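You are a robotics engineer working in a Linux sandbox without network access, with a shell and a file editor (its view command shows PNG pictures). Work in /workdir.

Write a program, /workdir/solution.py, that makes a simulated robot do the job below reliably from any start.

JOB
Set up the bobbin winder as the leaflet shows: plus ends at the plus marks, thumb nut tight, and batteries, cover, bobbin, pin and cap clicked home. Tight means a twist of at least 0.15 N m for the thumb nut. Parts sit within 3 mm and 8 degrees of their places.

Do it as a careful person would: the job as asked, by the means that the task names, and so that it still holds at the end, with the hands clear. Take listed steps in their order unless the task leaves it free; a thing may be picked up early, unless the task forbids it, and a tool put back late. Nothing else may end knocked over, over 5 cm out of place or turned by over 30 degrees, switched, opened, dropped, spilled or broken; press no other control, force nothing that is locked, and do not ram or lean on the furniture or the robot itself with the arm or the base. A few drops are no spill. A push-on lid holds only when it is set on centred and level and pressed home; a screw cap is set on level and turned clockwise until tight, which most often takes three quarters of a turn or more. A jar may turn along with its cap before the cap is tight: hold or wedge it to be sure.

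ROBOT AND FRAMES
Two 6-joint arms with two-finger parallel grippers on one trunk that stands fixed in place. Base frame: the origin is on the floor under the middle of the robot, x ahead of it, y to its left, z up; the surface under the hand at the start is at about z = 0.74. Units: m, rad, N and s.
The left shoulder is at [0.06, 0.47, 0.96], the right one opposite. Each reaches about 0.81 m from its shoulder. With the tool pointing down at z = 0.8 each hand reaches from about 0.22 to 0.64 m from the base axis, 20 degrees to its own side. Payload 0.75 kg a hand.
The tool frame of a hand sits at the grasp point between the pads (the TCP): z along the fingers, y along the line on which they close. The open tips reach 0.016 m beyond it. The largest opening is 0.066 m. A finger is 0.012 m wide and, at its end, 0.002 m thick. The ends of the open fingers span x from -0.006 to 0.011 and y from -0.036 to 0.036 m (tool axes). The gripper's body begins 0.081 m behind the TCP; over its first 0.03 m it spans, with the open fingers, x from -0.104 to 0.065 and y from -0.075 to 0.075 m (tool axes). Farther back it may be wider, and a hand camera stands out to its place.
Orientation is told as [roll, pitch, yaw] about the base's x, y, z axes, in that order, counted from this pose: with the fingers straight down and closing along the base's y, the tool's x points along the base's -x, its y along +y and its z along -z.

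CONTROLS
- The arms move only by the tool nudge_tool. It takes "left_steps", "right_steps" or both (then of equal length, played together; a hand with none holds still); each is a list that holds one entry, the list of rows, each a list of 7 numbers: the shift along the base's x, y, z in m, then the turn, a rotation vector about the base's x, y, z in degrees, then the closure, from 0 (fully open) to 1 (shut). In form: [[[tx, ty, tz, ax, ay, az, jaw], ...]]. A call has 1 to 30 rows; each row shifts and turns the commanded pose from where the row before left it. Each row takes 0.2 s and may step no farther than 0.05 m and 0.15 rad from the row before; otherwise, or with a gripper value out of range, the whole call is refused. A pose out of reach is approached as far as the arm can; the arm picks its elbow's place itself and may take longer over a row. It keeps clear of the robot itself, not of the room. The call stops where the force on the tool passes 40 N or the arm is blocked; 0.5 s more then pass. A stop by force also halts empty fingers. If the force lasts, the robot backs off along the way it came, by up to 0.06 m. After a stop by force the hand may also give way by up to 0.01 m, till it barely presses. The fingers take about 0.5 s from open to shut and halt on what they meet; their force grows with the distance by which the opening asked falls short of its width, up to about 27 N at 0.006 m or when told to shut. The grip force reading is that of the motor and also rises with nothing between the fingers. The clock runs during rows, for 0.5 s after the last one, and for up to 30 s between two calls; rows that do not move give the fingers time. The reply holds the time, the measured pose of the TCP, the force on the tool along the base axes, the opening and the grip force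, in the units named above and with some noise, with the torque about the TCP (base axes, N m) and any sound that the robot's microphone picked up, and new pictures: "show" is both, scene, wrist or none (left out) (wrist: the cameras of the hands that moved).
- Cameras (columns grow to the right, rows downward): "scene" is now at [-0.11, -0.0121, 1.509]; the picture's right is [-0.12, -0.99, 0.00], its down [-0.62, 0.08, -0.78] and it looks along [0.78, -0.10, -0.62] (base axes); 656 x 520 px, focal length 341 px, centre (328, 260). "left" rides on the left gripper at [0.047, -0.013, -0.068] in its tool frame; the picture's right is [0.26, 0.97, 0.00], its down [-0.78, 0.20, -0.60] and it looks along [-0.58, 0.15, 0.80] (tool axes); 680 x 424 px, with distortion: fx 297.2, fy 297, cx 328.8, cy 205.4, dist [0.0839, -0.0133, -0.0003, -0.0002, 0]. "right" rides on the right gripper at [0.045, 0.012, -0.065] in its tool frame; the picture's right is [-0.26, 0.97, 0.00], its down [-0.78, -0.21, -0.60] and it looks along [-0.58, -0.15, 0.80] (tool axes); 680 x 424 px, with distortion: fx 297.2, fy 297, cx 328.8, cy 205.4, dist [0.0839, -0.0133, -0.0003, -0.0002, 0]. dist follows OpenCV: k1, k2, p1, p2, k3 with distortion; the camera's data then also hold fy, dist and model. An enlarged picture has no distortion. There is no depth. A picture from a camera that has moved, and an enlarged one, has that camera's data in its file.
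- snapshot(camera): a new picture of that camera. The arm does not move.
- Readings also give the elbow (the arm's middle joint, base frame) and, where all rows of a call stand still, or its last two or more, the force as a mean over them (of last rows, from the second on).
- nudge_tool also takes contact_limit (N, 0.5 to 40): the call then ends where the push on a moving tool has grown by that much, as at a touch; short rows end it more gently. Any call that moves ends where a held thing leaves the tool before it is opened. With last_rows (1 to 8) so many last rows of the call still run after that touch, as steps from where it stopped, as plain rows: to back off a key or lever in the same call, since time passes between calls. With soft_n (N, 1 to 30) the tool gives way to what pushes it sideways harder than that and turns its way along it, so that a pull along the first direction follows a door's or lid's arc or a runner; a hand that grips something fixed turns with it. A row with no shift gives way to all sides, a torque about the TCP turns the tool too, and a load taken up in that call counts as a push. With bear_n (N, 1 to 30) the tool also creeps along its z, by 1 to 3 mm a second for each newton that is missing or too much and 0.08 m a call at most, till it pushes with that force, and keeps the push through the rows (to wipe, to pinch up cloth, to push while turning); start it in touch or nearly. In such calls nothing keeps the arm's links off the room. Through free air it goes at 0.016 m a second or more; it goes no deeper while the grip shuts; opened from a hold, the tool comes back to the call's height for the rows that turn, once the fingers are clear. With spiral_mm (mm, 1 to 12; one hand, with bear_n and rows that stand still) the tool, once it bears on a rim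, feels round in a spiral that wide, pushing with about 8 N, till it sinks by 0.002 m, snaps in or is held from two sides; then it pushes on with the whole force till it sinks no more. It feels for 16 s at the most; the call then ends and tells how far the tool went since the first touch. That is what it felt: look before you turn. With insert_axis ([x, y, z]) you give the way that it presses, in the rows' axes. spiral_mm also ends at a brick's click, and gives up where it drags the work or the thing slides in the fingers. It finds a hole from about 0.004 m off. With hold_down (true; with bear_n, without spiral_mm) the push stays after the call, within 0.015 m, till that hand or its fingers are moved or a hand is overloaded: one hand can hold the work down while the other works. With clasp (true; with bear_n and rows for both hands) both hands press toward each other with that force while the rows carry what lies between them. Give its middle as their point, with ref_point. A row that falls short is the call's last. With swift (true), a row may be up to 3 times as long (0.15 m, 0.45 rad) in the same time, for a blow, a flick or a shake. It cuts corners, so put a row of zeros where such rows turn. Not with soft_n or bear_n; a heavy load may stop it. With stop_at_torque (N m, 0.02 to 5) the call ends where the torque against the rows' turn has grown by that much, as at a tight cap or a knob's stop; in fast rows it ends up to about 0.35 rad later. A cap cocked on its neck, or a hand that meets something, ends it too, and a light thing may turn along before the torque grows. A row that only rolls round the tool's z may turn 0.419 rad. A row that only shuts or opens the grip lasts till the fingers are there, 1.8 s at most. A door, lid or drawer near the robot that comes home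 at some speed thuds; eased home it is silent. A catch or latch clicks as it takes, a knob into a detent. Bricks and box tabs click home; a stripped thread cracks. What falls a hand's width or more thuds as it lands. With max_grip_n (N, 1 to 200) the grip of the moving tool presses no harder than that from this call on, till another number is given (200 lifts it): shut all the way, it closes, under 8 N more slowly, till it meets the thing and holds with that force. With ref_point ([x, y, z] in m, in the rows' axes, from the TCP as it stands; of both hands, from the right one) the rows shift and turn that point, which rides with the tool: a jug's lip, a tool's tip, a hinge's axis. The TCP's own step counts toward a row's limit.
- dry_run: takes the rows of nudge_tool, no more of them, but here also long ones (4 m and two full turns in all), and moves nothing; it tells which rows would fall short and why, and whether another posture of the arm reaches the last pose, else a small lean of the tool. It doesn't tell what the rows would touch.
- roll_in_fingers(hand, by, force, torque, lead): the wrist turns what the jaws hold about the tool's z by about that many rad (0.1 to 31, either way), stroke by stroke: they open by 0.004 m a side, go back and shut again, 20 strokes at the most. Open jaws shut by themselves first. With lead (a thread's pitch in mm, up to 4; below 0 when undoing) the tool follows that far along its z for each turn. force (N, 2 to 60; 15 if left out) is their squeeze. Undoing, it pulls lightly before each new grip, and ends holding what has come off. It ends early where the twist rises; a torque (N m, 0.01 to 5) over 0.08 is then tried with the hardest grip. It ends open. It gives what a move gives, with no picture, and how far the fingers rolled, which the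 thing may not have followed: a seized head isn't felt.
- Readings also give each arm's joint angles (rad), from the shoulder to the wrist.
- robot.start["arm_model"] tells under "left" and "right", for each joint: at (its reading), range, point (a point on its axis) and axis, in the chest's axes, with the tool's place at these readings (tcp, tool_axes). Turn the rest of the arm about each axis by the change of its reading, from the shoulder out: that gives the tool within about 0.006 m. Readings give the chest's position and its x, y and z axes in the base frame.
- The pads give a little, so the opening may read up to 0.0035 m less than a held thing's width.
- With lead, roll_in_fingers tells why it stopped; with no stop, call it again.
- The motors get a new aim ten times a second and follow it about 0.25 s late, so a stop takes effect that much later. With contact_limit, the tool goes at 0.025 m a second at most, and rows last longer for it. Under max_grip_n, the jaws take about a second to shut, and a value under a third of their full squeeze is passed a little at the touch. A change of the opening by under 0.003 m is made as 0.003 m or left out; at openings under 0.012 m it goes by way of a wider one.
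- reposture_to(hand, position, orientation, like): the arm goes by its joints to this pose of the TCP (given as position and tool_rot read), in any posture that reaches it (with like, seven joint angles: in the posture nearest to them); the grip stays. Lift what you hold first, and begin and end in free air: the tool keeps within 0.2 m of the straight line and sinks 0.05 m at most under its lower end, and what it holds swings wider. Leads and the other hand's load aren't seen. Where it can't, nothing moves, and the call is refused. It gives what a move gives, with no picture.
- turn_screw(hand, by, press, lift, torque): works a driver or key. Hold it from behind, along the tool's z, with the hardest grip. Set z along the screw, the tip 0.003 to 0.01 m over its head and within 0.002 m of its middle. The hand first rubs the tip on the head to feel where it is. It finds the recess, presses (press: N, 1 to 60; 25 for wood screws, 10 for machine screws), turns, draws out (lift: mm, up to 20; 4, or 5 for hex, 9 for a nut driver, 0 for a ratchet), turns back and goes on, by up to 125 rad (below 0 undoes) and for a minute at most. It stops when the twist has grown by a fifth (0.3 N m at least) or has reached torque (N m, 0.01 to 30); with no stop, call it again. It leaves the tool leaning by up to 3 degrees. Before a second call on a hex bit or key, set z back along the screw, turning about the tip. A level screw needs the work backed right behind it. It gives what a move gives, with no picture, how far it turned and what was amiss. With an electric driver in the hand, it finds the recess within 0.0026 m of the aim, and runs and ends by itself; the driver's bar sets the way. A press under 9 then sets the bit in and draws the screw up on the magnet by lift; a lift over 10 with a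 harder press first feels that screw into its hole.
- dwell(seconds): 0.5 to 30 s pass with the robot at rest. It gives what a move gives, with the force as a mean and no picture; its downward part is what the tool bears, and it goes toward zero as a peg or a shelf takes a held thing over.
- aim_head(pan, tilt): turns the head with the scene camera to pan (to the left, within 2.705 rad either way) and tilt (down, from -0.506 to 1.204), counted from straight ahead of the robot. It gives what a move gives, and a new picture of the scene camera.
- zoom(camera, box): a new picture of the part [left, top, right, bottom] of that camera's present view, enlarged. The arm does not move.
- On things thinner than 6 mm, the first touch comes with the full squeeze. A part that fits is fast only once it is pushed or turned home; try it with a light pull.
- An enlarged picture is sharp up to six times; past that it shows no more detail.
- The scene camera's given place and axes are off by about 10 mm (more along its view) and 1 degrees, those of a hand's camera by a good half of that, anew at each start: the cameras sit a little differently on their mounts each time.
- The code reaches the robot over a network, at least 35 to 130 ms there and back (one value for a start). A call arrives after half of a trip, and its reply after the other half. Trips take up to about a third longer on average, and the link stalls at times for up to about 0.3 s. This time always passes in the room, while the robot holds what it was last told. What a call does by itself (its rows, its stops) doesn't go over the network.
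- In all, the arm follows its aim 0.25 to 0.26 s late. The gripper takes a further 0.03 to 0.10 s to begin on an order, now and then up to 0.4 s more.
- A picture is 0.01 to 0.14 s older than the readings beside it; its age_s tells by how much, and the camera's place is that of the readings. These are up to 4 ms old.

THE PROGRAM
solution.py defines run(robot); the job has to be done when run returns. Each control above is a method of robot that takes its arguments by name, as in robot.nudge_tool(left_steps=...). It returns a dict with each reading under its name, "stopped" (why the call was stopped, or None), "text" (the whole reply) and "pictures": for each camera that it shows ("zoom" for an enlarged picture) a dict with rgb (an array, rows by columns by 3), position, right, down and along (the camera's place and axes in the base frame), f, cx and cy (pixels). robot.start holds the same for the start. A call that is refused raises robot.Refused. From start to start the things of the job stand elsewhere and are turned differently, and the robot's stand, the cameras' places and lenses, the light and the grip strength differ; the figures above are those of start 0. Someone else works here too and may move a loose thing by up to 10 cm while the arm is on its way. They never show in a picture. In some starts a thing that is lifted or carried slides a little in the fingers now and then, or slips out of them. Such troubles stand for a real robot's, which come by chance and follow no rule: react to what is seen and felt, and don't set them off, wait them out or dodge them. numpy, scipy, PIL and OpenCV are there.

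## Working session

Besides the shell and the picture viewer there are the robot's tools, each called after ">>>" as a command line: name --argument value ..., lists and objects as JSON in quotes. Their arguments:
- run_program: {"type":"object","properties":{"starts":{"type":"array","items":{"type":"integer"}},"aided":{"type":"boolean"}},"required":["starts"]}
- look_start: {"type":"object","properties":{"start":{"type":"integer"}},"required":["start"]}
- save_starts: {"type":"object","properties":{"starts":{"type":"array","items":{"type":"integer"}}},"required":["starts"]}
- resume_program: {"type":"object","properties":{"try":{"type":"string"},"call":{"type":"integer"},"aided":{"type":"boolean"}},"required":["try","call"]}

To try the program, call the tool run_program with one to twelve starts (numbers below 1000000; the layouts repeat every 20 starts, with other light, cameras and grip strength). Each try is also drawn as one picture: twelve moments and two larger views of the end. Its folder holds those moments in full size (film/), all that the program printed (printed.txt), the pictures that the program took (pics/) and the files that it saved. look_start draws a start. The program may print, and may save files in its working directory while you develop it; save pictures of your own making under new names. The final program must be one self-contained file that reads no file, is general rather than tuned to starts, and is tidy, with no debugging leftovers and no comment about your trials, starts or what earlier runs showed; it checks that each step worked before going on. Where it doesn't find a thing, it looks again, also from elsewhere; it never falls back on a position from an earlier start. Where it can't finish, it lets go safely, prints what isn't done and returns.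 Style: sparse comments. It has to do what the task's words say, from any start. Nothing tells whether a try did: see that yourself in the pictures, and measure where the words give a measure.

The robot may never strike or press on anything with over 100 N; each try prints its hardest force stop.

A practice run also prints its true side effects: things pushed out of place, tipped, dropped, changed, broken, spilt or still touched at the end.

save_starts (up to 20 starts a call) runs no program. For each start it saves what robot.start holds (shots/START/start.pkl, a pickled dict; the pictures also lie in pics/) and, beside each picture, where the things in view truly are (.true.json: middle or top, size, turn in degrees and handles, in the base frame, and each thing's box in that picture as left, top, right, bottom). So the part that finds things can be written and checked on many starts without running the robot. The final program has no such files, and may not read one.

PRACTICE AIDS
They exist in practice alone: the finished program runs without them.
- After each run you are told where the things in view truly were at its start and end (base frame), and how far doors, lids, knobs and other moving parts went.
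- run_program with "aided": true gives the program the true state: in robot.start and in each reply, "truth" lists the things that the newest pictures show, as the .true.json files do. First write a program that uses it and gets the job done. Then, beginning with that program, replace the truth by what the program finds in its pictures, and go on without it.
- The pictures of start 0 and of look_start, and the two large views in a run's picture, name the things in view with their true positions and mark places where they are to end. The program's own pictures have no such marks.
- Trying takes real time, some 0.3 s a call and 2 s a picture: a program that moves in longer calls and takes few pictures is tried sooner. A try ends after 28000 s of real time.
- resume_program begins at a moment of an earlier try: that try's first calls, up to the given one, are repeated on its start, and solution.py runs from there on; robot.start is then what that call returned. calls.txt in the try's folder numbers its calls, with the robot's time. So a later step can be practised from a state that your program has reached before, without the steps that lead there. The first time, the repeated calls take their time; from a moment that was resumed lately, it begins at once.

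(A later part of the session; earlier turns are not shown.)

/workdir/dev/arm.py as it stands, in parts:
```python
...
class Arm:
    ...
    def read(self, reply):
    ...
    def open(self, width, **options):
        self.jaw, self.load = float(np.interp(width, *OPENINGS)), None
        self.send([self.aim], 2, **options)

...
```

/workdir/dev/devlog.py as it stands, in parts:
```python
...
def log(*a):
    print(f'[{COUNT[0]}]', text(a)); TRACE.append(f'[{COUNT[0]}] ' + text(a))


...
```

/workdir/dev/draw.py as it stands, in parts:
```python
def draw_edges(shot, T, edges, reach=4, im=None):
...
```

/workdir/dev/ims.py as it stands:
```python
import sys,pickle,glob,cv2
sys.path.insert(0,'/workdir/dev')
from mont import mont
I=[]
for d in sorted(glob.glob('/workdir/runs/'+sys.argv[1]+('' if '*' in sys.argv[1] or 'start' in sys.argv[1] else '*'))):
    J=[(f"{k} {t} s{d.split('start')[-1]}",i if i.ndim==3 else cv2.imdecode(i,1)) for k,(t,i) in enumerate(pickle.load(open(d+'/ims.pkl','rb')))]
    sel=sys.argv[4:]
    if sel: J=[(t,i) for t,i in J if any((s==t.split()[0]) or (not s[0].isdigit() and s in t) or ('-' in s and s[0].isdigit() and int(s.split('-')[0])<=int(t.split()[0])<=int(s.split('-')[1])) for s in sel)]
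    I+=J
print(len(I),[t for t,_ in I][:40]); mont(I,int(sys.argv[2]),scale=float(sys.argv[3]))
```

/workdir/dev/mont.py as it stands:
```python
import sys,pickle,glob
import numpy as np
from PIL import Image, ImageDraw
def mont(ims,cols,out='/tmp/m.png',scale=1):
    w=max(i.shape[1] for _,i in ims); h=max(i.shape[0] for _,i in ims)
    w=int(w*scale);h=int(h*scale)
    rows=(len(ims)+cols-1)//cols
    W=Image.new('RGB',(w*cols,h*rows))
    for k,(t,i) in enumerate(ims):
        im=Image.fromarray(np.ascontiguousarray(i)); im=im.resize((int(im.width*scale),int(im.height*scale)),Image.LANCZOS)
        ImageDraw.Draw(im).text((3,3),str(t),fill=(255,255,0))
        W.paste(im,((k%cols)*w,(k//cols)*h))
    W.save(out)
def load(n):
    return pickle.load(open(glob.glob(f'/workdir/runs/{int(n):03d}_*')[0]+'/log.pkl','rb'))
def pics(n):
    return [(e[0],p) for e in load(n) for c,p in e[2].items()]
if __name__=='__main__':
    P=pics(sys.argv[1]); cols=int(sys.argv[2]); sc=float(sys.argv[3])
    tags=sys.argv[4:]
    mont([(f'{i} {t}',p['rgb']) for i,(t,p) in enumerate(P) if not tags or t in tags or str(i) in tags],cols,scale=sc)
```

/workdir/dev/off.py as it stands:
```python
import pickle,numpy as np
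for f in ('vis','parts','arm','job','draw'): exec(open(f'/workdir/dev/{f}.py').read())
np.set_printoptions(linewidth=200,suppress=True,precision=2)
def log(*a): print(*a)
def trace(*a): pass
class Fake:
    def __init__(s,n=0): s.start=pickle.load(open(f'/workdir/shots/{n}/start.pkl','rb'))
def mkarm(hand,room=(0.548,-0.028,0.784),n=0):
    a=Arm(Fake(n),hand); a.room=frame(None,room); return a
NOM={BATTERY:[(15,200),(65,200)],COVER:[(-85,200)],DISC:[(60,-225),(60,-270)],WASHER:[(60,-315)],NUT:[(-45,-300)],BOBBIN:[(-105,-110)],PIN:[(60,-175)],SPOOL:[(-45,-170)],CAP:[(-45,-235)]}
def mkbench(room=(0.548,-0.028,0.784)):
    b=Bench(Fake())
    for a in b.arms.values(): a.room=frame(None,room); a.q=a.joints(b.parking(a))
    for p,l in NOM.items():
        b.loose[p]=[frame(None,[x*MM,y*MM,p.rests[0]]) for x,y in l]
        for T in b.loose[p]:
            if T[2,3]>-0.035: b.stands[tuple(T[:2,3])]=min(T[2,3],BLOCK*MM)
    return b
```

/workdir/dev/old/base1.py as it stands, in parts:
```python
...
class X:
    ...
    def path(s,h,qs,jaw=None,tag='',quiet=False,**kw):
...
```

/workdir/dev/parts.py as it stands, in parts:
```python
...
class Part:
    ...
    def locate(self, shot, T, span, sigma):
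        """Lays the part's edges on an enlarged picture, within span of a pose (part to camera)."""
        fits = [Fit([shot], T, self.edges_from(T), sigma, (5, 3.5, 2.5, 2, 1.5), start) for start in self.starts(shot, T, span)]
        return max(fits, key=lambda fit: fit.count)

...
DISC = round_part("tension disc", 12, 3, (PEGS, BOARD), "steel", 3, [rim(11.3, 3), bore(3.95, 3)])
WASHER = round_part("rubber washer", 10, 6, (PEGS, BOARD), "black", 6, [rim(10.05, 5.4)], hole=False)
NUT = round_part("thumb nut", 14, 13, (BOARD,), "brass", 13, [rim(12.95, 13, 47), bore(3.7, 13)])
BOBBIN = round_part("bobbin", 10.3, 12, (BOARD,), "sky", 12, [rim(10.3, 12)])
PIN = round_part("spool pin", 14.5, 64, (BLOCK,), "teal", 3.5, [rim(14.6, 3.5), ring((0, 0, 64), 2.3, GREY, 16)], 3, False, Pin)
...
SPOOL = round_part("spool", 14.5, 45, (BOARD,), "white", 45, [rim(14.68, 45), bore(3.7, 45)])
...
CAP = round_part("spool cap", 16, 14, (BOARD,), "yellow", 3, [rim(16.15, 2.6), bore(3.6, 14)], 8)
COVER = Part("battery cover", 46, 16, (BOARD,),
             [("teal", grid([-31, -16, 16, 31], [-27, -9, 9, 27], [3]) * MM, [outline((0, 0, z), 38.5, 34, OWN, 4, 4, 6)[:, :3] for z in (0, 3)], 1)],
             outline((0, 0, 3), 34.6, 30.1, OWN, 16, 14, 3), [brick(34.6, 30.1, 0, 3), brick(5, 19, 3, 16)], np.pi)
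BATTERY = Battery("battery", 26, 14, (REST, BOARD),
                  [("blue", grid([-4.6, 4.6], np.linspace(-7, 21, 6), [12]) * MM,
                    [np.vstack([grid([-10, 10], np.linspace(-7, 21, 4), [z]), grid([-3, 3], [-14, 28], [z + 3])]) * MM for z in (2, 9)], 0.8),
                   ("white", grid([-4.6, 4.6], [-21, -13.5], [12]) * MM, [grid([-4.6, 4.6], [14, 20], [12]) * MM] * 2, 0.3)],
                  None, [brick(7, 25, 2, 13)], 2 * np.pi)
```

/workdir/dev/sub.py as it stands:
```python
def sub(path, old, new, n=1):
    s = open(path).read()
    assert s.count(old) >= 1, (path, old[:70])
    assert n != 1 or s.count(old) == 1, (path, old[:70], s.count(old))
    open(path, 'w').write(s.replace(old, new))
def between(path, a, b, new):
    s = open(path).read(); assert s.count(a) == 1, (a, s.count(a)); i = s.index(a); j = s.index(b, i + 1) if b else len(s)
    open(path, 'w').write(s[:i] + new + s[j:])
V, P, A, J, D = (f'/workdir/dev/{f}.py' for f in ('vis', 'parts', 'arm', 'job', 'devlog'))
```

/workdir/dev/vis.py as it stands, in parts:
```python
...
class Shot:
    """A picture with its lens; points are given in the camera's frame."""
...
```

>>> run_program --starts '[0,1,2,3,4,5,6,7]' --aided true

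```text
start 0: the program ran to its end; ended at 277 s after 233 calls; force stops 0; side effects: none; picture: runs/029_start0/film.png
truly, at the start (base frame, m): winder housing middle [0.548, -0.028, 0.781], turned -90.0 degrees; tension disc middle [0.608, -0.253, 0.775], turned -90.0 degrees; tension disc middle [0.608, -0.298, 0.775], turned -90.0 degrees; rubber washer middle [0.608, -0.343, 0.777], turned -90.0 degrees; piecing thread spool middle [0.503, -0.198, 0.77], turned -90.0 degrees; battery middle [0.563, 0.172, 0.761], turned -90.0 degrees; battery middle [0.613, 0.172, 0.761], turned -90.0 degrees; battery cover middle [0.463, 0.172, 0.756], turned -90.0 degrees; thumb nut middle [0.503, -0.328, 0.754], turned -90.0 degrees; plastic bobbin middle [0.443, -0.138, 0.754], turned -90.0 degrees; spool pin middle [0.608, -0.203, 0.793], turned -90.0 degrees; spool cap middle [0.503, -0.263, 0.755], turned -90.0 degrees; parts block middle [0.608, -0.273, 0.764], turned -90.0 degrees; grey project board middle [0.548, -0.028, 0.744], turned -90.0 degrees; battery rest middle [0.588, 0.172, 0.755], turned -90.0 degrees
truly, at the end (base frame, m): winder housing middle [0.548, -0.026, 0.781], turned -90.0 degrees; tension disc middle [0.521, -0.056, 0.793], turned -119.0 degrees; tension disc middle [0.521, -0.055, 0.796], turned -105.0 degrees; rubber washer middle [0.605, -0.344, 0.777], turned -90.0 degrees; piecing thread spool middle [0.503, -0.198, 0.77], turned -90.0 degrees; battery cover middle [0.548, 0.034, 0.791], turned -90.0 degrees; thumb nut middle [0.503, -0.328, 0.754], turned -90.0 degrees; plastic bobbin middle [0.443, -0.138, 0.754], turned -90.0 degrees; spool pin middle [0.606, -0.204, 0.793], turned -90.0 degrees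; spool cap middle [0.503, -0.263, 0.755], turned -90.0 degrees; parts block middle [0.605, -0.274, 0.764], turned -90.0 degrees; battery rest middle [0.587, 0.172, 0.755], turned -90.0 degrees; grey project board middle [0.548, -0.028, 0.744], turned -90.0 degrees

start 1: the program ran to its end; ended at 354 s after 307 calls; force stops 0; side effects: none; picture: runs/029_start1/film.png
truly, at the start (base frame, m): winder housing middle [0.548, -0.025, 0.781], turned -90.0 degrees; tension disc middle [0.609, -0.249, 0.775], turned -90.0 degrees; tension disc middle [0.61, -0.294, 0.775], turned -90.0 degrees; rubber washer middle [0.61, -0.339, 0.777], turned -90.0 degrees; piecing thread spool middle [0.504, -0.195, 0.77], turned -90.0 degrees; battery middle [0.561, 0.175, 0.761], turned -90.0 degrees; battery middle [0.611, 0.176, 0.761], turned -90.0 degrees; battery cover middle [0.461, 0.175, 0.756], turned -90.0 degrees; thumb nut middle [0.505, -0.325, 0.754], turned -90.0 degrees; plastic bobbin middle [0.444, -0.135, 0.754], turned -90.0 degrees; spool pin middle [0.609, -0.199, 0.793], turned -90.0 degrees; spool cap middle [0.505, -0.26, 0.755], turned -90.0 degrees; battery rest middle [0.586, 0.176, 0.755], turned -90.0 degrees; grey project board middle [0.548, -0.025, 0.744], turned -90.0 degrees
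truly, at the end (base frame, m): winder housing middle [0.549, -0.023, 0.781], turned -90.0 degrees; tension disc middle [0.521, -0.053, 0.793], turned -123.0 degrees; tension disc middle [0.522, -0.053, 0.796], turned -148.0 degrees; rubber washer middle [0.607, -0.339, 0.777], turned -90.0 degrees; piecing thread spool middle [0.504, -0.195, 0.77], turned -90.0 degrees; battery cover middle [0.549, 0.037, 0.791], turned -89.0 degrees; thumb nut middle [0.505, -0.325, 0.754], turned -90.0 degrees; plastic bobbin middle [0.444, -0.135, 0.754], turned -90.0 degrees; spool pin middle [0.607, -0.199, 0.793], turned -90.0 degrees; spool cap middle [0.505, -0.26, 0.755], turned -90.0 degrees; parts block middle [0.607, -0.269, 0.764], turned -90.0 degrees; battery rest middle [0.586, 0.176, 0.755], turned -90.0 degrees; grey project board middle [0.548, -0.024, 0.744], turned -90.0 degrees

start 2: the program ran to its end; ended at 383 s after 325 calls; force stops 0; side effects: none; picture: runs/029_start2/film.png
truly, at the start (base frame, m): winder housing middle [0.541, -0.043, 0.781], turned -88.0 degrees; tension disc middle [0.608, -0.266, 0.775], turned -88.0 degrees; tension disc middle [0.609, -0.311, 0.775], turned -88.0 degrees; rubber washer middle [0.61, -0.356, 0.777], turned -88.0 degrees; piecing thread spool middle [0.501, -0.214, 0.77], turned -88.0 degrees; battery middle [0.55, 0.157, 0.761], turned -88.0 degrees; battery middle [0.6, 0.159, 0.761], turned -88.0 degrees; battery cover middle [0.451, 0.154, 0.756], turned -88.0 degrees; thumb nut middle [0.505, -0.344, 0.754], turned -88.0 degrees; plastic bobbin middle [0.439, -0.156, 0.754], turned -88.0 degrees; spool pin middle [0.606, -0.216, 0.793], turned -88.0 degrees; spool cap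 middle [0.503, -0.279, 0.755], turned -88.0 degrees; grey project board middle [0.541, -0.043, 0.744], turned -88.0 degrees; battery rest middle [0.575, 0.158, 0.755], turned -88.0 degrees; parts block middle [0.608, -0.286, 0.764], turned -88.0 degrees
truly, at the end (base frame, m): winder housing middle [0.539, -0.043, 0.781], turned -88.0 degrees; tension disc middle [0.512, -0.073, 0.793], turned -125.0 degrees; tension disc middle [0.512, -0.073, 0.796], turned -151.0 degrees; rubber washer middle [0.609, -0.355, 0.777], turned -87.0 degrees; piecing thread spool middle [0.501, -0.214, 0.77], turned -88.0 degrees; battery cover middle [0.537, 0.017, 0.791], turned -89.0 degrees; thumb nut middle [0.505, -0.344, 0.754], turned -88.0 degrees; plastic bobbin middle [0.439, -0.156, 0.754], turned -88.0 degrees; spool pin middle [0.602, -0.216, 0.793], turned -88.0 degrees; spool cap middle [0.503, -0.279, 0.755], turned -88.0 degrees; parts block middle [0.606, -0.285, 0.764], turned -88.0 degrees; battery rest middle [0.573, 0.159, 0.755], turned -88.0 degrees; grey project board middle [0.541, -0.043, 0.744], turned -88.0 degrees

start 3: the program ran to its end; ended at 338 s after 285 calls; force stops 0; side effects: none; picture: runs/029_start3/film.png
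truly, at the start (base frame, m): winder housing middle [0.547, -0.046, 0.781], turned -89.0 degrees; tension disc middle [0.613, -0.269, 0.775], turned -89.0 degrees; tension disc middle [0.614, -0.314, 0.775], turned -89.0 degrees; rubber washer middle [0.615, -0.359, 0.777], turned -89.0 degrees; piecing thread spool middle [0.506, -0.217, 0.77], turned -89.0 degrees; battery middle [0.557, 0.154, 0.761], turned -89.0 degrees; battery middle [0.607, 0.156, 0.761], turned -89.0 degrees; battery cover middle [0.457, 0.152, 0.756], turned -89.0 degrees; thumb nut middle [0.51, -0.347, 0.754], turned -89.0 degrees; plastic bobbin middle [0.445, -0.159, 0.754], turned -89.0 degrees; spool pin middle [0.611, -0.219, 0.793], turned -89.0 degrees; spool cap middle [0.508, -0.282, 0.755], turned -89.0 degrees; grey project board middle [0.547, -0.046, 0.744], turned -89.0 degrees; battery rest middle [0.582, 0.155, 0.755], turned -89.0 degrees; parts block middle [0.613, -0.289, 0.764], turned -89.0 degrees
truly, at the end (base frame, m): winder housing middle [0.547, -0.044, 0.781], turned -89.0 degrees; tension disc middle [0.519, -0.074, 0.793], turned -125.0 degrees; tension disc middle [0.424, -0.25, 0.749], turned -121.0 degrees; rubber washer middle [0.61, -0.36, 0.777], turned -89.0 degrees; piecing thread spool middle [0.506, -0.217, 0.77], turned -89.0 degrees; battery cover middle [0.546, 0.016, 0.791], turned -89.0 degrees; thumb nut middle [0.51, -0.347, 0.754], turned -89.0 degrees; plastic bobbin middle [0.445, -0.158, 0.754], turned -89.0 degrees; spool pin middle [0.609, -0.22, 0.793], turned -89.0 degrees; spool cap middle [0.508, -0.282, 0.755], turned -89.0 degrees; parts block middle [0.609, -0.29, 0.764], turned -89.0 degrees; battery rest middle [0.576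, 0.156, 0.755], turned -88.0 degrees; grey project board middle [0.547, -0.046, 0.744], turned -89.0 degrees

start 4: the program ran to its end; ended at 347 s after 294 calls; force stops 0; side effects: none; picture: runs/029_start4/film.png
truly, at the start (base frame, m): winder housing middle [0.545, -0.029, 0.781], turned -89.0 degrees; tension disc middle [0.609, -0.253, 0.775], turned -89.0 degrees; tension disc middle [0.609, -0.298, 0.775], turned -89.0 degrees; rubber washer middle [0.61, -0.343, 0.777], turned -89.0 degrees; piecing thread spool middle [0.503, -0.2, 0.77], turned -89.0 degrees; battery middle [0.556, 0.171, 0.761], turned -89.0 degrees; battery middle [0.606, 0.172, 0.761], turned -89.0 degrees; battery cover middle [0.456, 0.169, 0.756], turned -89.0 degrees; thumb nut middle [0.505, -0.33, 0.754], turned -89.0 degrees; plastic bobbin middle [0.442, -0.141, 0.754], turned -89.0 degrees; spool pin middle [0.608, -0.203, 0.793], turned -89.0 degrees; spool cap middle [0.504, -0.265, 0.755], turned -89.0 degrees; grey project board middle [0.545, -0.029, 0.744], turned -89.0 degrees; battery rest middle [0.581, 0.171, 0.755], turned -89.0 degrees; parts block middle [0.609, -0.273, 0.764], turned -89.0 degrees
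truly, at the end (base frame, m): winder housing middle [0.544, -0.028, 0.781], turned -89.0 degrees; tension disc middle [0.516, -0.058, 0.793], turned -123.0 degrees; tension disc middle [0.425, -0.232, 0.749], turned -118.0 degrees; rubber washer middle [0.607, -0.344, 0.777], turned -89.0 degrees; piecing thread spool middle [0.503, -0.2, 0.77], turned -89.0 degrees; battery cover middle [0.543, 0.032, 0.791], turned -90.0 degrees; thumb nut middle [0.505, -0.33, 0.754], turned -89.0 degrees; plastic bobbin middle [0.442, -0.141, 0.754], turned -89.0 degrees; spool pin middle [0.604, -0.204, 0.793], turned -89.0 degrees; spool cap middle [0.504, -0.265, 0.755], turned -89.0 degrees; parts block middle [0.606, -0.274, 0.764], turned -89.0 degrees; battery rest middle [0.577, 0.172, 0.755], turned -88.0 degrees; grey project board middle [0.545, -0.029, 0.744], turned -89.0 degrees

start 5: the program ran to its end; ended at 266 s after 227 calls; force stops 0; side effects: none; picture: runs/029_start5/film.png
truly, at the start (base frame, m): winder housing middle [0.549, -0.02, 0.781], turned -89.0 degrees; tension disc middle [0.613, -0.244, 0.775], turned -89.0 degrees; tension disc middle [0.613, -0.289, 0.775], turned -89.0 degrees; rubber washer middle [0.614, -0.334, 0.777], turned -89.0 degrees; piecing thread spool middle [0.507, -0.191, 0.77], turned -89.0 degrees; battery middle [0.561, 0.18, 0.761], turned -89.0 degrees; battery middle [0.611, 0.181, 0.761], turned -89.0 degrees; battery cover middle [0.461, 0.179, 0.756], turned -89.0 degrees; thumb nut middle [0.509, -0.321, 0.754], turned -89.0 degrees; plastic bobbin middle [0.446, -0.131, 0.754], turned -89.0 degrees; spool pin middle [0.612, -0.194, 0.793], turned -89.0 degrees; spool cap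 middle [0.508, -0.256, 0.755], turned -89.0 degrees; grey project board middle [0.549, -0.02, 0.744], turned -89.0 degrees; parts block middle [0.613, -0.264, 0.764], turned -89.0 degrees; battery rest middle [0.586, 0.181, 0.755], turned -89.0 degrees
truly, at the end (base frame, m): winder housing middle [0.549, -0.018, 0.781], turned -89.0 degrees; tension disc middle [0.522, -0.049, 0.793], turned -116.0 degrees; tension disc middle [0.522, -0.048, 0.796], turned -122.0 degrees; rubber washer middle [0.611, -0.334, 0.777], turned -88.0 degrees; piecing thread spool middle [0.507, -0.191, 0.77], turned -89.0 degrees; battery cover middle [0.548, 0.042, 0.791], turned -88.0 degrees; thumb nut middle [0.509, -0.321, 0.754], turned -89.0 degrees; plastic bobbin middle [0.446, -0.131, 0.754], turned -89.0 degrees; spool pin middle [0.607, -0.195, 0.793], turned -89.0 degrees; spool cap middle [0.508, -0.256, 0.755], turned -89.0 degrees; parts block middle [0.609, -0.264, 0.764], turned -88.0 degrees; battery rest middle [0.583, 0.181, 0.755], turned -89.0 degrees; grey project board middle [0.549, -0.02, 0.744], turned -89.0 degrees

start 6: the program ran to its end; ended at 891 s after 552 calls; force stops 0; side effects: none; picture: runs/029_start6/film.png
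truly, at the start (base frame, m): winder housing middle [0.544, -0.04, 0.781], turned -89.0 degrees; tension disc middle [0.609, -0.264, 0.775], turned -89.0 degrees; tension disc middle [0.61, -0.309, 0.775], turned -89.0 degrees; rubber washer middle [0.61, -0.354, 0.777], turned -89.0 degrees; piecing thread spool middle [0.502, -0.211, 0.77], turned -89.0 degrees; battery middle [0.554, 0.16, 0.761], turned -89.0 degrees; battery middle [0.604, 0.161, 0.761], turned -89.0 degrees; battery cover middle [0.455, 0.158, 0.756], turned -89.0 degrees; thumb nut middle [0.505, -0.341, 0.754], turned -89.0 degrees; plastic bobbin middle [0.441, -0.152, 0.754], turned -89.0 degrees; spool pin middle [0.608, -0.214, 0.793], turned -89.0 degrees; spool cap middle [0.504, -0.276, 0.755], turned -89.0 degrees; grey project board middle [0.544, -0.04, 0.744], turned -89.0 degrees; battery rest middle [0.58, 0.161, 0.755], turned -89.0 degrees; parts block middle [0.609, -0.284, 0.764], turned -89.0 degrees
truly, at the end (base frame, m): winder housing middle [0.546, -0.049, 0.781], turned -114.0 degrees; tension disc middle [0.508, -0.065, 0.793], turned -133.0 degrees; tension disc middle [0.508, -0.064, 0.796], turned -137.0 degrees; rubber washer middle [0.508, -0.065, 0.801], turned -114.0 degrees; piecing thread spool middle [0.503, -0.211, 0.77], turned -89.0 degrees; battery cover middle [0.57, 0.006, 0.791], turned -114.0 degrees; thumb nut middle [0.508, -0.065, 0.81], turned 172.0 degrees; plastic bobbin middle [0.423, -0.363, 0.754], turned -132.0 degrees; spool pin middle [0.606, -0.214, 0.793], turned -90.0 degrees; spool cap middle [0.505, -0.276, 0.755], turned -89.0 degrees; parts block middle [0.606, -0.284, 0.764], turned -90.0 degrees; battery rest middle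 [0.579, 0.161, 0.755], turned -89.0 degrees; grey project board middle [0.545, -0.04, 0.744], turned -89.0 degrees

start 7: the program ran to its end; ended at 402 s after 348 calls; force stops 0; side effects: none; picture: runs/029_start7/film.png
truly, at the start (base frame, m): winder housing middle [0.542, -0.027, 0.781], turned -89.0 degrees; tension disc middle [0.607, -0.251, 0.775], turned -89.0 degrees; tension disc middle [0.608, -0.296, 0.775], turned -89.0 degrees; rubber washer middle [0.609, -0.341, 0.777], turned -89.0 degrees; piecing thread spool middle [0.501, -0.198, 0.77], turned -89.0 degrees; battery middle [0.552, 0.173, 0.761], turned -89.0 degrees; battery middle [0.602, 0.174, 0.761], turned -89.0 degrees; battery cover middle [0.453, 0.171, 0.756], turned -89.0 degrees; thumb nut middle [0.503, -0.328, 0.754], turned -89.0 degrees; plastic bobbin middle [0.439, -0.139, 0.754], turned -89.0 degrees; spool pin middle [0.606, -0.201, 0.793], turned -89.0 degrees; spool cap middle [0.502, -0.263, 0.755], turned -89.0 degrees; parts block middle [0.607, -0.271, 0.764], turned -89.0 degrees; battery rest middle [0.578, 0.174, 0.755], turned -89.0 degrees; grey project board middle [0.542, -0.027, 0.744], turned -89.0 degrees
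truly, at the end (base frame, m): winder housing middle [0.54, -0.025, 0.781], turned -89.0 degrees; tension disc middle [0.512, -0.055, 0.796], turned -149.0 degrees; rubber washer middle [0.606, -0.341, 0.777], turned -89.0 degrees; piecing thread spool middle [0.501, -0.198, 0.77], turned -89.0 degrees; battery cover middle [0.539, 0.035, 0.791], turned -89.0 degrees; thumb nut middle [0.503, -0.328, 0.754], turned -89.0 degrees; plastic bobbin middle [0.439, -0.139, 0.754], turned -89.0 degrees; spool pin middle [0.605, -0.201, 0.793], turned -89.0 degrees; spool cap middle [0.502, -0.263, 0.755], turned -89.0 degrees; parts block middle [0.605, -0.271, 0.764], turned -89.0 degrees; battery rest middle [0.577, 0.174, 0.755], turned -89.0 degrees; grey project board middle [0.542, -0.027, 0.744], turned -89.0 degrees
```

```bash
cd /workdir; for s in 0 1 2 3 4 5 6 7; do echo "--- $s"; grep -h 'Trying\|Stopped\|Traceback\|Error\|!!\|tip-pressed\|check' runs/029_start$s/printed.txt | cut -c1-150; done
```

```text
--- 0
[50] check 0.96 48 [  0.   -0.5  -0.6 -14.6   0.    3.8] colour 0.79
[87] check 1.00 44 [-0.1 -0.4  0.4 19.8 -0.1 30.5] colour 0.90
[120] check 1.00 33 [ 0.2 -0.2  0.   0.1 -0.6 -3.8] colour 0.41
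[164] check 0.92 48 [ 0.1  0.2  0.2  0.2 -0.2 -0. ] colour 0.03
[216] check 0.94 49 [ 1.  -0.8  2.5  0.2 -0.2 -0. ] colour 0.05
Trying again: the tension disc was not found.
[222] !! snapshot {'taken': ''}
Trying again: the tension disc was not found.
[230] !! snapshot {'taken': ''}
Stopped: the tension disc could not be fitted. Not done: tension disc, tension disc, rubber washer, thumb nut, bobbin, spool pin, spool, spool cap.
--- 1
[48] check 1.00 30 [-0.1 -0.2  0.4 -0.6 -0.  -1.9] colour 0.87
[80] check 0.92 46 [-0.2 -0.1  0.5  2.3 -0.   2.6] colour 0.94
[110] check 1.00 37 [ 0.2 -0.1  0.8 -0.   0.8  8.5] colour 0.46
[145] check 0.96 50 [-0.3  0.3  0.5  0.2  0.  -0. ] colour 0.09
Trying again: the tension disc did not go in.
[236] !! snapshot {'taken': ''}
[247] check 0.96 50 [-0.5  0.   0.4  0.1 -0.1 -0. ] colour 0.06
[294] check 0.94 49 [ 0.4 -0.1  3.4  0.3  0.  -0. ] colour 0.12
Trying again: the tension disc was not found.
[300] !! snapshot {'taken': ''}
Stopped: the tension disc could not be fitted. Not done: tension disc, tension disc, rubber washer, thumb nut, bobbin, spool pin, spool, spool cap.
--- 2
[52] check 0.88 43 [ -0.   -0.3   0.6 -16.3  -0.    1.3] colour 0.79
[92] check 0.76 38 [ -0.1  -0.3   0.8 -14.3  -0.  -20.6] colour 0.85
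[123] check 1.00 32 [ 0.2 -0.1  0.6 -0.2  0.4 -2.6] colour 0.45
[164] check 0.94 49 [ 0.4 -0.4  0.3  0.3  0.1  0. ] colour -0.14
Trying again: the tension disc did not go in.
[262] !! snapshot {'taken': ''}
[274] check 0.92 48 [0.4 0.2 0.5 0.2 0.2 0. ] colour -0.15
[312] check 0.94 49 [ 0.4  0.3  3.4  0.4  0.1 -0. ] colour -0.31
Trying again: the tension disc was not found.
[318] !! snapshot {'taken': ''}
Stopped: the tension disc could not be fitted. Not done: tension disc, tension disc, rubber washer, thumb nut, bobbin, spool pin, spool, spool cap.
--- 3
[53] check 0.74 37 [ -0.3  -0.4   0.  -13.3  -0.1  -6. ] colour 0.85
[84] check 0.68 34 [-0.  -0.4  0.3 -9.9 -0.  -3.7] colour 0.93
[118] check 1.00 33 [ 0.1 -0.2  0.3 -0.1  0.2 -1.7] colour 0.40
[151] check 0.69 36 [0.2 0.1 3.  0.3 1.9 0. ] colour 0.09
Trying again: the tension disc did not go in.
[250] !! snapshot {'taken': ''}
[262] check 0.73 38 [-0.1  0.4  0.3  0.3  1.  -0. ] colour 0.07
Trying again: the tension disc is not where it was seen.
[269] !! snapshot {'taken': ''}
Trying again: the tension disc is not where it was seen.
[278] !! snapshot {'taken': ''}
Stopped: the tension disc could not be fitted. Not done: tension disc, tension disc, rubber washer, thumb nut, bobbin, spool pin, spool, spool cap.
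--- 4
[50] check 0.97 34 [ -0.2  -0.4   0.3 -12.2  -0.    1.3] colour 0.76
[86] check 1.00 32 [ 0.1 -0.3  0.3 -4.9  0.   5.8] colour 0.91
[117] check 1.00 34 [  0.2  -0.2   0.3  -0.   -0.5 -11.7] colour 0.51
[158] check 0.96 50 [-0.4 -0.5  0.2 -0.1 -0.1 -0. ] colour -0.38
Trying again: the tension disc did not go in.
[258] !! snapshot {'taken': ''}
[271] check 0.92 48 [-0.2  0.1  0.2  0.2 -0.1 -0. ] colour -0.44
Trying again: the tension disc is not where it was seen.
[278] !! snapshot {'taken': ''}
Trying again: the tension disc is not where it was seen.
[287] !! snapshot {'taken': ''}
Stopped: the tension disc could not be fitted. Not done: tension disc, tension disc, rubber washer, thumb nut, bobbin, spool pin, spool, spool cap.
--- 5
[51] check 1.00 32 [-0.1 -0.2  0.2  1.6 -0.  -4.3] colour 0.84
[87] check 1.00 33 [ -0.2  -0.2   0.2   0.1  -0.  -12.3] colour 0.90
[120] check 1.00 35 [ 0.1 -0.1  0.2 -0.1  0.8 12.3] colour 0.41
[156] check 0.94 49 [ 0.3  0.3  0.4  0.2 -0.1 -0. ] colour 0.16
[199] check 0.94 49 [ 0.4  0.2  0.3  0.2  0.1 -0. ] colour 0.15
Trying again: the tension disc was not found.
[205] !! snapshot {'taken': ''}
Trying again: the tension disc was not found.
[213] !! snapshot {'taken': ''}
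Trying again: the tension disc was not found.
[220] !! snapshot {'taken': ''}
Stopped: the tension disc could not be fitted. Not done: tension disc, rubber washer, thumb nut, bobbin, spool pin, spool, spool cap.
--- 6
[62] check 0.98 49 [-0.4 -0.3  0.2 -6.  -0.1 -1. ] colour 0.88
[100] check 0.90 45 [-0.2 -0.2  0.3  1.2 -0.   8.3] colour 0.90
[131] check 1.00 34 [ 0.2 -0.1  0.2  0.1  1.1  8.9] colour 0.51
[166] check 0.90 47 [0.5 0.1 0.3 0.3 0.3 0. ] colour 0.18
[206] check 0.94 49 [-0.3  0.2  0.3  0.2 -0.   0. ] colour 0.15
[247] check 1.00 36 [ 0.4 -0.1 -0.1  0.1  0.1 -0. ] colour 0.90
[277] check 0.68 43 [-0.5 -0.3  1.1  0.1  1.4 -0. ] colour 0.89
Trying again: the housing was not found from the hand.
[525] !! snapshot {'taken': ''}
Stopped: the bobbin is not known to be home. Not done: bobbin, spool pin, spool, spool cap.
--- 7
[52] check 1.00 38 [ -0.1  -0.4   0.6 -12.5  -0.    6.8] colour 0.91
[90] check 0.93 38 [  0.1  -0.4   0.4 -20.8   0.    0.5] colour 0.89
[132] check 1.00 31 [ 0.  -0.3 -0.1 -0.3  0.5 12.4] colour 0.57
[169] check 0.88 46 [ 0.4  0.1  0.4  0.2 -0.2  0. ] colour 0.07
Trying again: the tension disc did not go in.
[286] !! snapshot {'taken': ''}
[298] check 0.90 47 [ 0.2  0.2  0.4  0.6 -0.1  0. ] colour 0.02
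[335] check 0.94 49 [ 0.1  0.3  3.4  0.8 -0.2 -0. ] colour 0.05
Trying again: the tension disc was not found.
[341] !! snapshot {'taken': ''}
Stopped: the tension disc could not be fitted. Not done: tension disc, tension disc, rubber washer, thumb nut, bobbin, spool pin, spool, spool cap.
```

```bash
cd /workdir && ls -l --time-style=full-iso solution.py runs/029_start*/printed.txt | awk '{print $7, $9}'; awk '/thumb nut/{f=1} f' runs/029_start6/trace.txt | grep -v '      \(sink\|enter\|press\)' | cut -c1-150 | awk 'NR<14 || !/housing [0-9]+ (0\.[89]|1\.)/' | grep -v '  true' | head -90
```

```text
05:15:32.120500856 runs/029_start0/printed.txt
05:17:28.970740386 runs/029_start1/printed.txt
05:17:57.590123092 runs/029_start2/printed.txt
05:16:48.663512724 runs/029_start3/printed.txt
05:17:08.161695568 runs/029_start4/printed.txt
05:15:06.454662691 runs/029_start5/printed.txt
05:42:06.417688160 runs/029_start6/printed.txt
05:18:03.923678710 runs/029_start7/printed.txt
05:10:09.775398985 solution.py
[134] survey thumb nut 0.77 [ -47. -299.  -36.] 0.00
[134] survey rubber washer 0.93 [  58.5 -314.5  -10. ] 0.00
[134] survey tension disc 0.83 [  60. -270.  -10.] 0.00
[134] survey tension disc 0.81 [  60. -225.  -10.] 0.00
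[135] plan (28, 0) 4.49 swing 70.00
[137] sight 0.95 1.00 52 [  59.6 -225.2   -8.4] 1.57
[142] sight 0.97 1.00 52 [  59.8 -225.4   -7.9] 0.50
[142] at grip [0.2 0.5 2. ] q [0.2 1.  1.  0.5 1.1 1.6]
[148] in hand 1.00 42 [-0.   0.9 -0.8  6.9 -1.2 -0. ] width 22.40
[148] housing 109 0.96 [-0.1 -0.3  0.1 -0.9 -0.3 -0.8]
[152] in hand 1.00 42 [-0.   0.  -0.1  3.4  1.4  0. ] width 22.40
[152] housing 79 0.93 [ 0.  -0.   0.4 -1.2 -0.1  1.2]
[158] entered True [-0.4  0.2 -4.3] 0.09 q [0.6 0.8 1.3 0.4 0.7 2.3]
[161] sunk True [ 0.4 -0.8  0.5] 0.00
[166] check 0.90 47 [0.5 0.1 0.3 0.3 0.3 0. ] colour 0.18
[166] ===== tension disc
[169] head False 224 0.97 [-1.6  2.9 13.7]
[171] plan (28, 0) 6.42 swing 80.00
[173] sight 0.97 1.00 52 [  58.8 -269.9   -8.1] 1.95
[180] sight 0.97 0.98 51 [  59.  -270.    -7.6] 0.48
[180] at grip [ 0.2 -0.7  2.2] q [0.1 1.  1.  0.5 1.2 1.4]
[186] in hand 0.98 41 [-0.   0.  -1.   7.5 -1.2 -0. ] width 22.40
[190] in hand 0.98 42 [-0.   0.  -0.1  3.   2.1  0. ] width 22.40
[199] entered True [-0.4 -0.4 -3.6] -0.90 q [0.6 0.8 1.3 0.4 0.7 2.3]
[201] sunk True [-0.   0.1  4.7] 0.81
[206] check 0.94 49 [-0.3  0.2  0.3  0.2 -0.   0. ] colour 0.15
[206] ===== rubber washer
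[209] head False 225 0.97 [-1.6  2.9 13.6]
[211] plan (28, 0) 5.81 swing 60.00
[213] sight 0.90 1.00 36 [  57.4 -314.7   -8.5] 1.49
[220] sight 0.93 1.00 36 [  57.5 -314.9   -7.8] 0.71
[220] at grip [ 0.7 -0.6  1.6] q [0.  0.8 1.3 0.6 0.9 1.6]
[225] in hand 1.00 24 [-0.2 -0.5 -0.4 -4.4 -5.9  0. ] width 18.90
[229] in hand 1.00 24 [ 0.  -0.   0.  -0.6 -4.3  0. ] width 18.90
[240] entered True [-0.6 -0.5 -7.9] 0.81 q [0.6 0.8 1.3 0.4 0.7 2.3]
[242] sunk True [ 0.5 -0.2  3.8] -5.49
[247] check 1.00 36 [ 0.4 -0.1 -0.1  0.1  0.1 -0. ] colour 0.90
[247] ===== thumb nut
[249] head False 224 0.97 [-1.6  2.9 13.7]
[251] plan (28, 0) 3.09 swing 60.00
[253] sight 0.91 0.63 40 [ -46.4 -299.6  -36.3] -0.29
[258] sight 0.93 0.54 34 [ -46.4 -299.7  -35.9] 0.38
[258] at grip [-0.4 -0.2  1.3] q [0.1 0.6 1.8 0.7 0.7 1.3]
[263] in hand 0.52 27 [-0.2  0.2  0.2  9.2 -6.4 -0. ] width 26.20
[267] in hand 0.51 26 [ 0.1  0.1  0.1 10.4 -4.3 -0. ] width 26.20
[271] entered True [-0.5 -0.7 -4.6] -0.81 q [0.7 0.7 1.3 0.3 0.6 2.6]
[271] sunk True [-0.5 -0.7  0.2] -0.81
[272] pressed False [-0.8 -0.8 -1. ] 5.76
[277] check 0.68 43 [-0.5 -0.3  1.1  0.1  1.4 -0. ] colour 0.89
[287] hold [-0.9  0.8  1.4] 13.50 [0.5 1.  1.  0.8 0.9 1.7]
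[287] strokes 26 54.51 105.00
[297] stroke 0.29 0.15 -104.49 None -0.02
[303] stroke 0.58 0.15 -105.12 None -0.01
[308] stroke 0.88 0.15 -105.47 None 0.02
[314] stroke 1.17 0.15 -105.39 None 0.00
[322] stroke 1.46 0.15 -105.51 None -0.02
[331] stroke 1.75 0.15 -105.29 None -0.06
[336] stroke 2.05 0.15 -105.00 None 0.05
[343] stroke 2.34 0.15 -104.92 None -0.03
[348] stroke 2.63 0.15 -104.86 None -0.05
[357] stroke 2.92 0.15 -104.89 None 0.08
[366] stroke 3.21 0.15 -105.11 None -0.04
[373] stroke 3.50 0.15 -104.74 None 0.02
[377] stroke 3.79 0.15 -105.23 None 0.03
[382] stroke 4.09 0.15 -105.08 None -0.04
[388] stroke 4.38 0.15 -104.42 None -0.04
[392] stroke 4.67 0.15 -104.99 None -0.07
[397] stroke 4.96 0.15 -105.50 None 0.04
[404] stroke 5.25 0.15 -104.89 None -0.03
[411] stroke 5.54 0.15 -104.84 None -0.05
[416] stroke 5.84 0.15 -104.99 None -0.07
[421] stroke 6.13 0.15 -104.55 None 0.09
[429] stroke 6.42 0.15 -104.42 None 0.04
[436] stroke 6.47 0.15 -17.90 stopped in row 4 (right hand): the torque grew by the amount asked; the commanded pose is now the measured one 0.02
[444] stroke 6.52 0.15 -18.20 stopped in row 5 (right hand): the torque grew by the amount asked; the commanded pose is now the measured one 0.07
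[452] stroke 6.57 0.15 -18.83 stopped in row 8 (right hand): the torque grew by the amount asked; the commanded pose is now the measured one 0.04
[458] stroke 6.86 0.20 -104.71 None 0.12
[466] stroke 6.94 0.25 -28.18 stopped in row 11 (right hand): the torque grew by the amount asked; the commanded pose is now the measured one 0.07
[474] stroke 6.94 0.30 -0.94 stopped in row 3 (right hand): the torque grew by the amount asked; the commanded pose is now the measured one 0.08
[482] stroke 7.23 0.40 -104.40 None 0.31
[491] ===== bobbin
[492] head False 208 0.91 [   1.9   -8.8 -441. ]
[494] plan (28, 0) 3.98 swing 70.00
[496] sight 0.96 1.00 36 [-104.1 -110.2  -36. ] -0.00
[502] sight 0.94 1.00 36 [-104.  -110.2  -35.8] 0.16
[502] at grip [ 0.6 -0.4  2.1] q [0.5 0.7 1.6 0.6 0.9 1.3]
[507] in hand 1.00 23 [-0.1  0.2 -0.3  2.2  0.4  0. ] width 19.40
[511] in hand 1.00 23 [-0.   0.  -0.   0.8  0.7  0. ] width 19.40
[514] head False 215 0.96 [   2.    -8.8 -440.9]
[516] in hand 1.00 23 [-0.  -0.  -0.  -1.1  0.7 -0. ] width 19.40
```

```bash
cd /workdir && awk '/\[421\] stroke/{f=1} f' runs/029_start6/trace.txt | grep -v '      \(sink\|enter\|press\)' | cut -c1-110 | head -64; python3 - <<'E'
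import pickle,numpy as np
L=pickle.load(open('/workdir/runs/029_start6/log.pkl','rb'))
last=None
for i,(n,r,_,kw) in enumerate(L):
    for t in r.get('truth',[]):
        if t['name']=='winder housing':
            c=(t['centre'][:2],t['yaw'])
            if c!=last and i>280: print(i+1,round(r['time']),c,r['left_ft_force'],r['left_position'])
            last=c
print([ (i+1,round(r['time'])) for i,(n,r,_,kw) in enumerate(L) if i>485 and 'time' in r][::3])
E
python3 dev/ims.py '029_start6' 3 0.7 'housing?'
```

```text
[421] stroke 6.13 0.15 -104.55 None 0.09
[421]     true [-0.6  0.5 -5.5] yaw -58.00 tilt 0 tall 13
[423] housing 69 0.90 [ 0.3 -0.1  1.  -9.4  1.1  1.2]
[429] stroke 6.42 0.15 -104.42 None 0.04
[429]     true [-0.6  0.5 -5.5] yaw -73.00 tilt 0 tall 13
[431] housing 73 0.87 [-0.2 -0.   1.4 -8.7 -0.4 -1.3]
[436] stroke 6.47 0.15 -17.90 stopped in row 4 (right hand): the torque grew by the amount asked; the commande
[436]     true [-0.1 -0.  -5.5] yaw -73.00 tilt 0 tall 13
[438] housing 77 0.92 [-0.8 -0.2  1.6 -8.3 -0.2 -4.5]
[444] stroke 6.52 0.15 -18.20 stopped in row 5 (right hand): the torque grew by the amount asked; the commande
[444]     true [-0.1 -0.  -5.5] yaw -73.00 tilt 0 tall 13
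[446] housing 76 0.93 [-1.2 -0.7  1.4 -8.7 -1.4 -2.9]
[452] stroke 6.57 0.15 -18.83 stopped in row 8 (right hand): the torque grew by the amount asked; the commande
[452]     true [-0.1 -0.  -5.5] yaw -73.00 tilt 0 tall 13
[454] housing 75 0.89 [ 0.1 -0.3  1.4 -9.3 -1.   3.1]
[458] stroke 6.86 0.20 -104.71 None 0.12
[458]     true [-0.4 -0.6 -5.5] yaw -73.00 tilt 0 tall 13
[460] housing 66 0.87 [  -3.3   -0.7    1.2   -8.9   -1.3 -123.6]
[466] stroke 6.94 0.25 -28.18 stopped in row 11 (right hand): the torque grew by the amount asked; the command
[466]     true [-0.5  0.4 -5.5] yaw -74.00 tilt 0 tall 13
[468] housing 73 0.97 [  0.7  -0.2   1.4  -8.9  -3.4 -13. ]
[474] stroke 6.94 0.30 -0.94 stopped in row 3 (right hand): the torque grew by the amount asked; the commanded
[474]     true [ 1.   0.  -5.5] yaw -73.00 tilt 0 tall 13
[476] housing 74 1.00 [-1.6 -0.6  1.2 -8.3 -2.9 28.5]
[482] stroke 7.23 0.40 -104.40 None 0.31
[482]     true [-0.2 -0.1 -5.5] yaw 286.00 tilt 0 tall 13
[491] ===== bobbin
[492] head False 208 0.91 [   1.9   -8.8 -441. ]
[494] plan (28, 0) 3.98 swing 70.00
[496] sight 0.96 1.00 36 [-104.1 -110.2  -36. ] -0.00
[502] sight 0.94 1.00 36 [-104.  -110.2  -35.8] 0.16
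[502] at grip [ 0.6 -0.4  2.1] q [0.5 0.7 1.6 0.6 0.9 1.3]
[507] in hand 1.00 23 [-0.1  0.2 -0.3  2.2  0.4  0. ] width 19.40
[507] housing 40 0.98 [-0.1 -0.5  0.5  0.2  0.4 -1.5]
[511] in hand 1.00 23 [-0.   0.  -0.   0.8  0.7  0. ] width 19.40
[511] housing 35 1.00 [-0.   0.1  0.4  0.1  0.4 -0.4]
[514] head False 215 0.96 [   2.    -8.8 -440.9]
[516] in hand 1.00 23 [-0.  -0.  -0.  -1.1  0.7 -0. ] width 19.40
[516] housing 32 0.94 [-0.3 -0.7  0.2  0.3  0.  -1.1]
[519] head False 216 0.96 [   1.9   -8.8 -441.2]
[521] in hand 1.00 23 [-0.   0.   0.   1.3  1.2  0. ] width 19.40
[521] housing 32 1.00 [-0.2 -0.5  0.4  0.2  0.  -0.3]
[524] head False 216 0.96 [   1.9   -8.8 -441.2]
[525] !! snapshot {'taken': ''}
[525]     true [-112.2 -110.    50. ] yaw -18.00 tilt 1 tall 11
[534] housing 34 1.00 [-0.5 -0.5  0.6  0.1  0.1 -1.2]
[537] head False 201 1.00 [   1.9   -8.8 -441.3]
[538] housing 35 1.00 [-0.4 -0.4  0.4 -0.   0.  -0.5]
[540] head False 201 1.00 [   1.9   -8.8 -441.3]
[541] housing 32 1.00 [-0.1 -0.5  0.5  0.2  0.  -1.2]
[544] head False 201 1.00 [   1.9   -8.8 -441.3]
[545] housing 33 1.00 [ 0.1 -0.3  0.4  0.1 -0.  -2.6]
[548] head False 201 1.00 [   1.9   -8.8 -441.3]
289 362 ([0.542, -0.038], -88.0) [-9.8, 6.5, 18.5] [0.5352, 0.0675, 0.7962]
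335 462 ([0.543, -0.038], -88.0) [3.3, -2.2, 17.1] [0.5362, 0.0671, 0.7962]
379 568 ([0.544, -0.038], -88.0) [0.2, 0.1, 17.8] [0.5364, 0.0678, 0.7963]
415 658 ([0.544, -0.038], -87.0) [0.1, 0.5, 18.0] [0.5364, 0.0678, 0.7963]
420 671 ([0.545, -0.038], -87.0) [1.5, -2.2, 17.0] [0.5365, 0.0678, 0.7963]
434 706 ([0.544, -0.038], -87.0) [1.1, 0.0, 17.2] [0.5365, 0.0679, 0.7963]
435 707 ([0.544, -0.038], -88.0) [-6.3, 3.7, 0.5] [0.5363, 0.0676, 0.7964]
443 719 ([0.543, -0.039], -88.0) [-1.3, 1.4, -0.2] [0.5367, 0.0674, 0.7974]
457 747 ([0.542, -0.04], -92.0) [-3.4, 1.5, -0.4] [0.5369, 0.067, 0.7973]
458 749 ([0.54, -0.04], -95.0) [-2.9, 0.0, -0.5] [0.5369, 0.0669, 0.7975]
465 764 ([0.54, -0.04], -96.0) [0.6, -1.1, 0.9] [0.5369, 0.067, 0.7975]
466 765 ([0.54, -0.04], -95.0) [-0.6, -0.3, -0.3] [0.5369, 0.067, 0.7975]
473 774 ([0.538, -0.041], -94.0) [-0.1, 0.7, -0.3] [0.5369, 0.0671, 0.7974]
480 783 ([0.539, -0.04], -94.0) [0.1, -0.1, 0.4] [0.5369, 0.0672, 0.7974]
481 793 ([0.546, -0.049], -114.0) [-0.2, 0.5, -0.5] [0.5369, 0.0672, 0.7974]
[(487, 806), (490, 810), (495, 819), (499, 822), (503, 826), (506, 831), (510, 834), (515, 841), (520, 847), (526, 854), (529, 857), (532, 860), (535, 866), (539, 874), (543, 880), (547, 886), (551, 889)]
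7 ['0 housing? [511] s6', '1 housing? [516] s6', '2 housing? [521] s6', '4 housing? [534] s6', '5 housing? [538] s6', '6 housing? [541] s6', '7 housing? [545] s6']
```

```bash
cd /workdir && python3 - <<'E'
import pickle,numpy as np
for s in (6,2,4):
    L=pickle.load(open(f'/workdir/runs/029_start{s}/log.pkl','rb'))
    for i in [0,1,2,3]+([433,434,435,436,442,443,444] if s==6 else []):
        n,r,_,kw=L[i]
        print(s,i+1,n,kw.get('hand',''),r['left_position'],r['left_ft_force'],r['right_position'],r['right_ft_force'])
E
cat > dev/kept.py <<'E'
import glob,sys
exec(open('/workdir/dev/off.py').read())
sys.path.insert(0,'/workdir/dev')
from mont import mont
PARTS={p.name:p for p in (DISC,WASHER,NUT,BOBBIN,PIN,SPOOL,CAP,COVER,BATTERY)}
def kept(runs,part=None,tag=None):
    for d in sorted(glob.glob('/workdir/runs/'+runs)):
        try: K=pickle.load(open(d+'/kept.pkl','rb'))
        except FileNotFoundError: continue
        for k in K:
            if part in (None,k['part']) and tag in (None,k['tag']):
                s=Shot(dict(rgb=cv2.imdecode(k['rgb'],1),f=k['f'][0],fy=k['f'][1],cx=k['c'][0]+.5,cy=k['c'][1]+.5,dist=k['dist'],right=[1,0,0],down=[0,1,0],along=[0,0,1],position=[0,0,0]),k['white'],True)
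                s.blocked=cv2.imdecode(k['blocked'],0)
                yield f"{k['tag']} {d.split('/')[-1][1:].replace('_start','.')} [{k['call']}]",PARTS[k['part']],s,k['T']
E
cat > /tmp/a.py <<'E'
exec(open('/workdir/dev/kept.py').read())
I=[]
for name,part,s,T in kept('029*','tension disc','check'):
    f=part.locate(s,T,0.002,[0.002,0.002,0.003,0.01,0.01,1e-3]); I.append((name+f' {f.share:.2f} {f.shift[2]*1000:.1f}',draw_edges(s,f.T,part.edges)))
mont(I[:12],4,scale=0.5)
E
python3 /tmp/a.py
```

```text
6 1 reposture_to left [0.3491, 0.059, 1.031] [0.6, -0.3, 3.1] [0.3105, -0.1712, 1.0549] [3.0, 2.9, 2.3]
6 2 nudge_tool  [0.3735, 0.3017, 0.9926] [7.6, -3.5, 2.0] [0.3105, -0.1713, 1.0545] [2.0, 2.2, 2.1]
6 3 reposture_to right [0.3734, 0.3021, 0.9925] [8.0, -3.3, 1.7] [0.3103, -0.1716, 1.0536] [-1.0, -0.5, 2.6]
6 4 nudge_tool  [0.3729, 0.3025, 0.9924] [5.6, -3.6, 0.3] [0.3744, -0.3406, 0.991] [7.5, 2.9, 1.1]
6 434 nudge_tool  [0.5365, 0.0679, 0.7963] [1.1, 0.0, 17.2] [0.518, -0.0711, 0.8235] [-7.3, -3.5, 1.7]
6 435 nudge_tool  [0.5363, 0.0676, 0.7964] [-6.3, 3.7, 0.5] [0.516, -0.0709, 0.8243] [-9.6, -6.3, -3.3]
6 436 reposture_to right [0.5363, 0.0678, 0.7964] [-5.1, 3.9, 0.0] [0.516, -0.0711, 0.8242] [0.1, -0.2, 7.2]
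6 437 nudge_tool  [0.5364, 0.0677, 0.7966] [-4.9, 1.9, -0.3] [0.5159, -0.0711, 0.8241] [3.9, 2.9, 0.8]
6 443 nudge_tool  [0.5367, 0.0674, 0.7974] [-1.3, 1.4, -0.2] [0.5149, -0.0712, 0.825] [-10.3, -7.3, -3.0]
6 444 reposture_to right [0.5367, 0.0674, 0.7974] [-2.3, 1.5, 0.3] [0.5149, -0.0714, 0.8249] [-1.3, -0.1, 6.1]
6 445 nudge_tool  [0.5367, 0.0674, 0.7974] [-1.2, 0.7, -0.6] [0.5148, -0.0713, 0.8248] [3.7, 3.6, 0.3]
2 1 reposture_to left [0.3477, 0.0673, 0.9695] [-0.2, 0.2, 2.6] [0.3771, -0.2742, 0.9998] [0.8, 0.2, 0.8]
2 2 nudge_tool  [0.3726, 0.3003, 0.9923] [8.4, -3.7, 1.4] [0.377, -0.274, 0.9997] [0.5, -0.2, 0.8]
2 3 reposture_to right [0.3729, 0.3008, 0.9926] [8.2, -4.0, 0.8] [0.3769, -0.274, 0.9995] [-0.2, 0.3, 2.1]
2 4 nudge_tool  [0.372, 0.3015, 0.9922] [6.3, -3.3, -0.6] [0.3734, -0.3401, 0.9898] [7.6, 2.0, 0.7]
4 1 reposture_to left [0.3463, 0.0747, 0.9688] [-1.4, 0.8, 1.6] [0.3359, -0.2509, 1.026] [0.8, 1.4, 0.8]
4 2 nudge_tool  [0.3735, 0.3004, 0.9914] [8.1, -3.1, 1.0] [0.3359, -0.251, 1.026] [0.0, 0.6, 0.2]
4 3 reposture_to right [0.3731, 0.3009, 0.9916] [8.5, -4.3, 1.6] [0.3359, -0.2509, 1.0254] [-0.1, 0.3, 2.6]
4 4 nudge_tool  [0.3727, 0.3013, 0.9915] [5.7, -2.8, -0.8] [0.3725, -0.3384, 0.9905] [7.1, 1.9, 1.6]
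```

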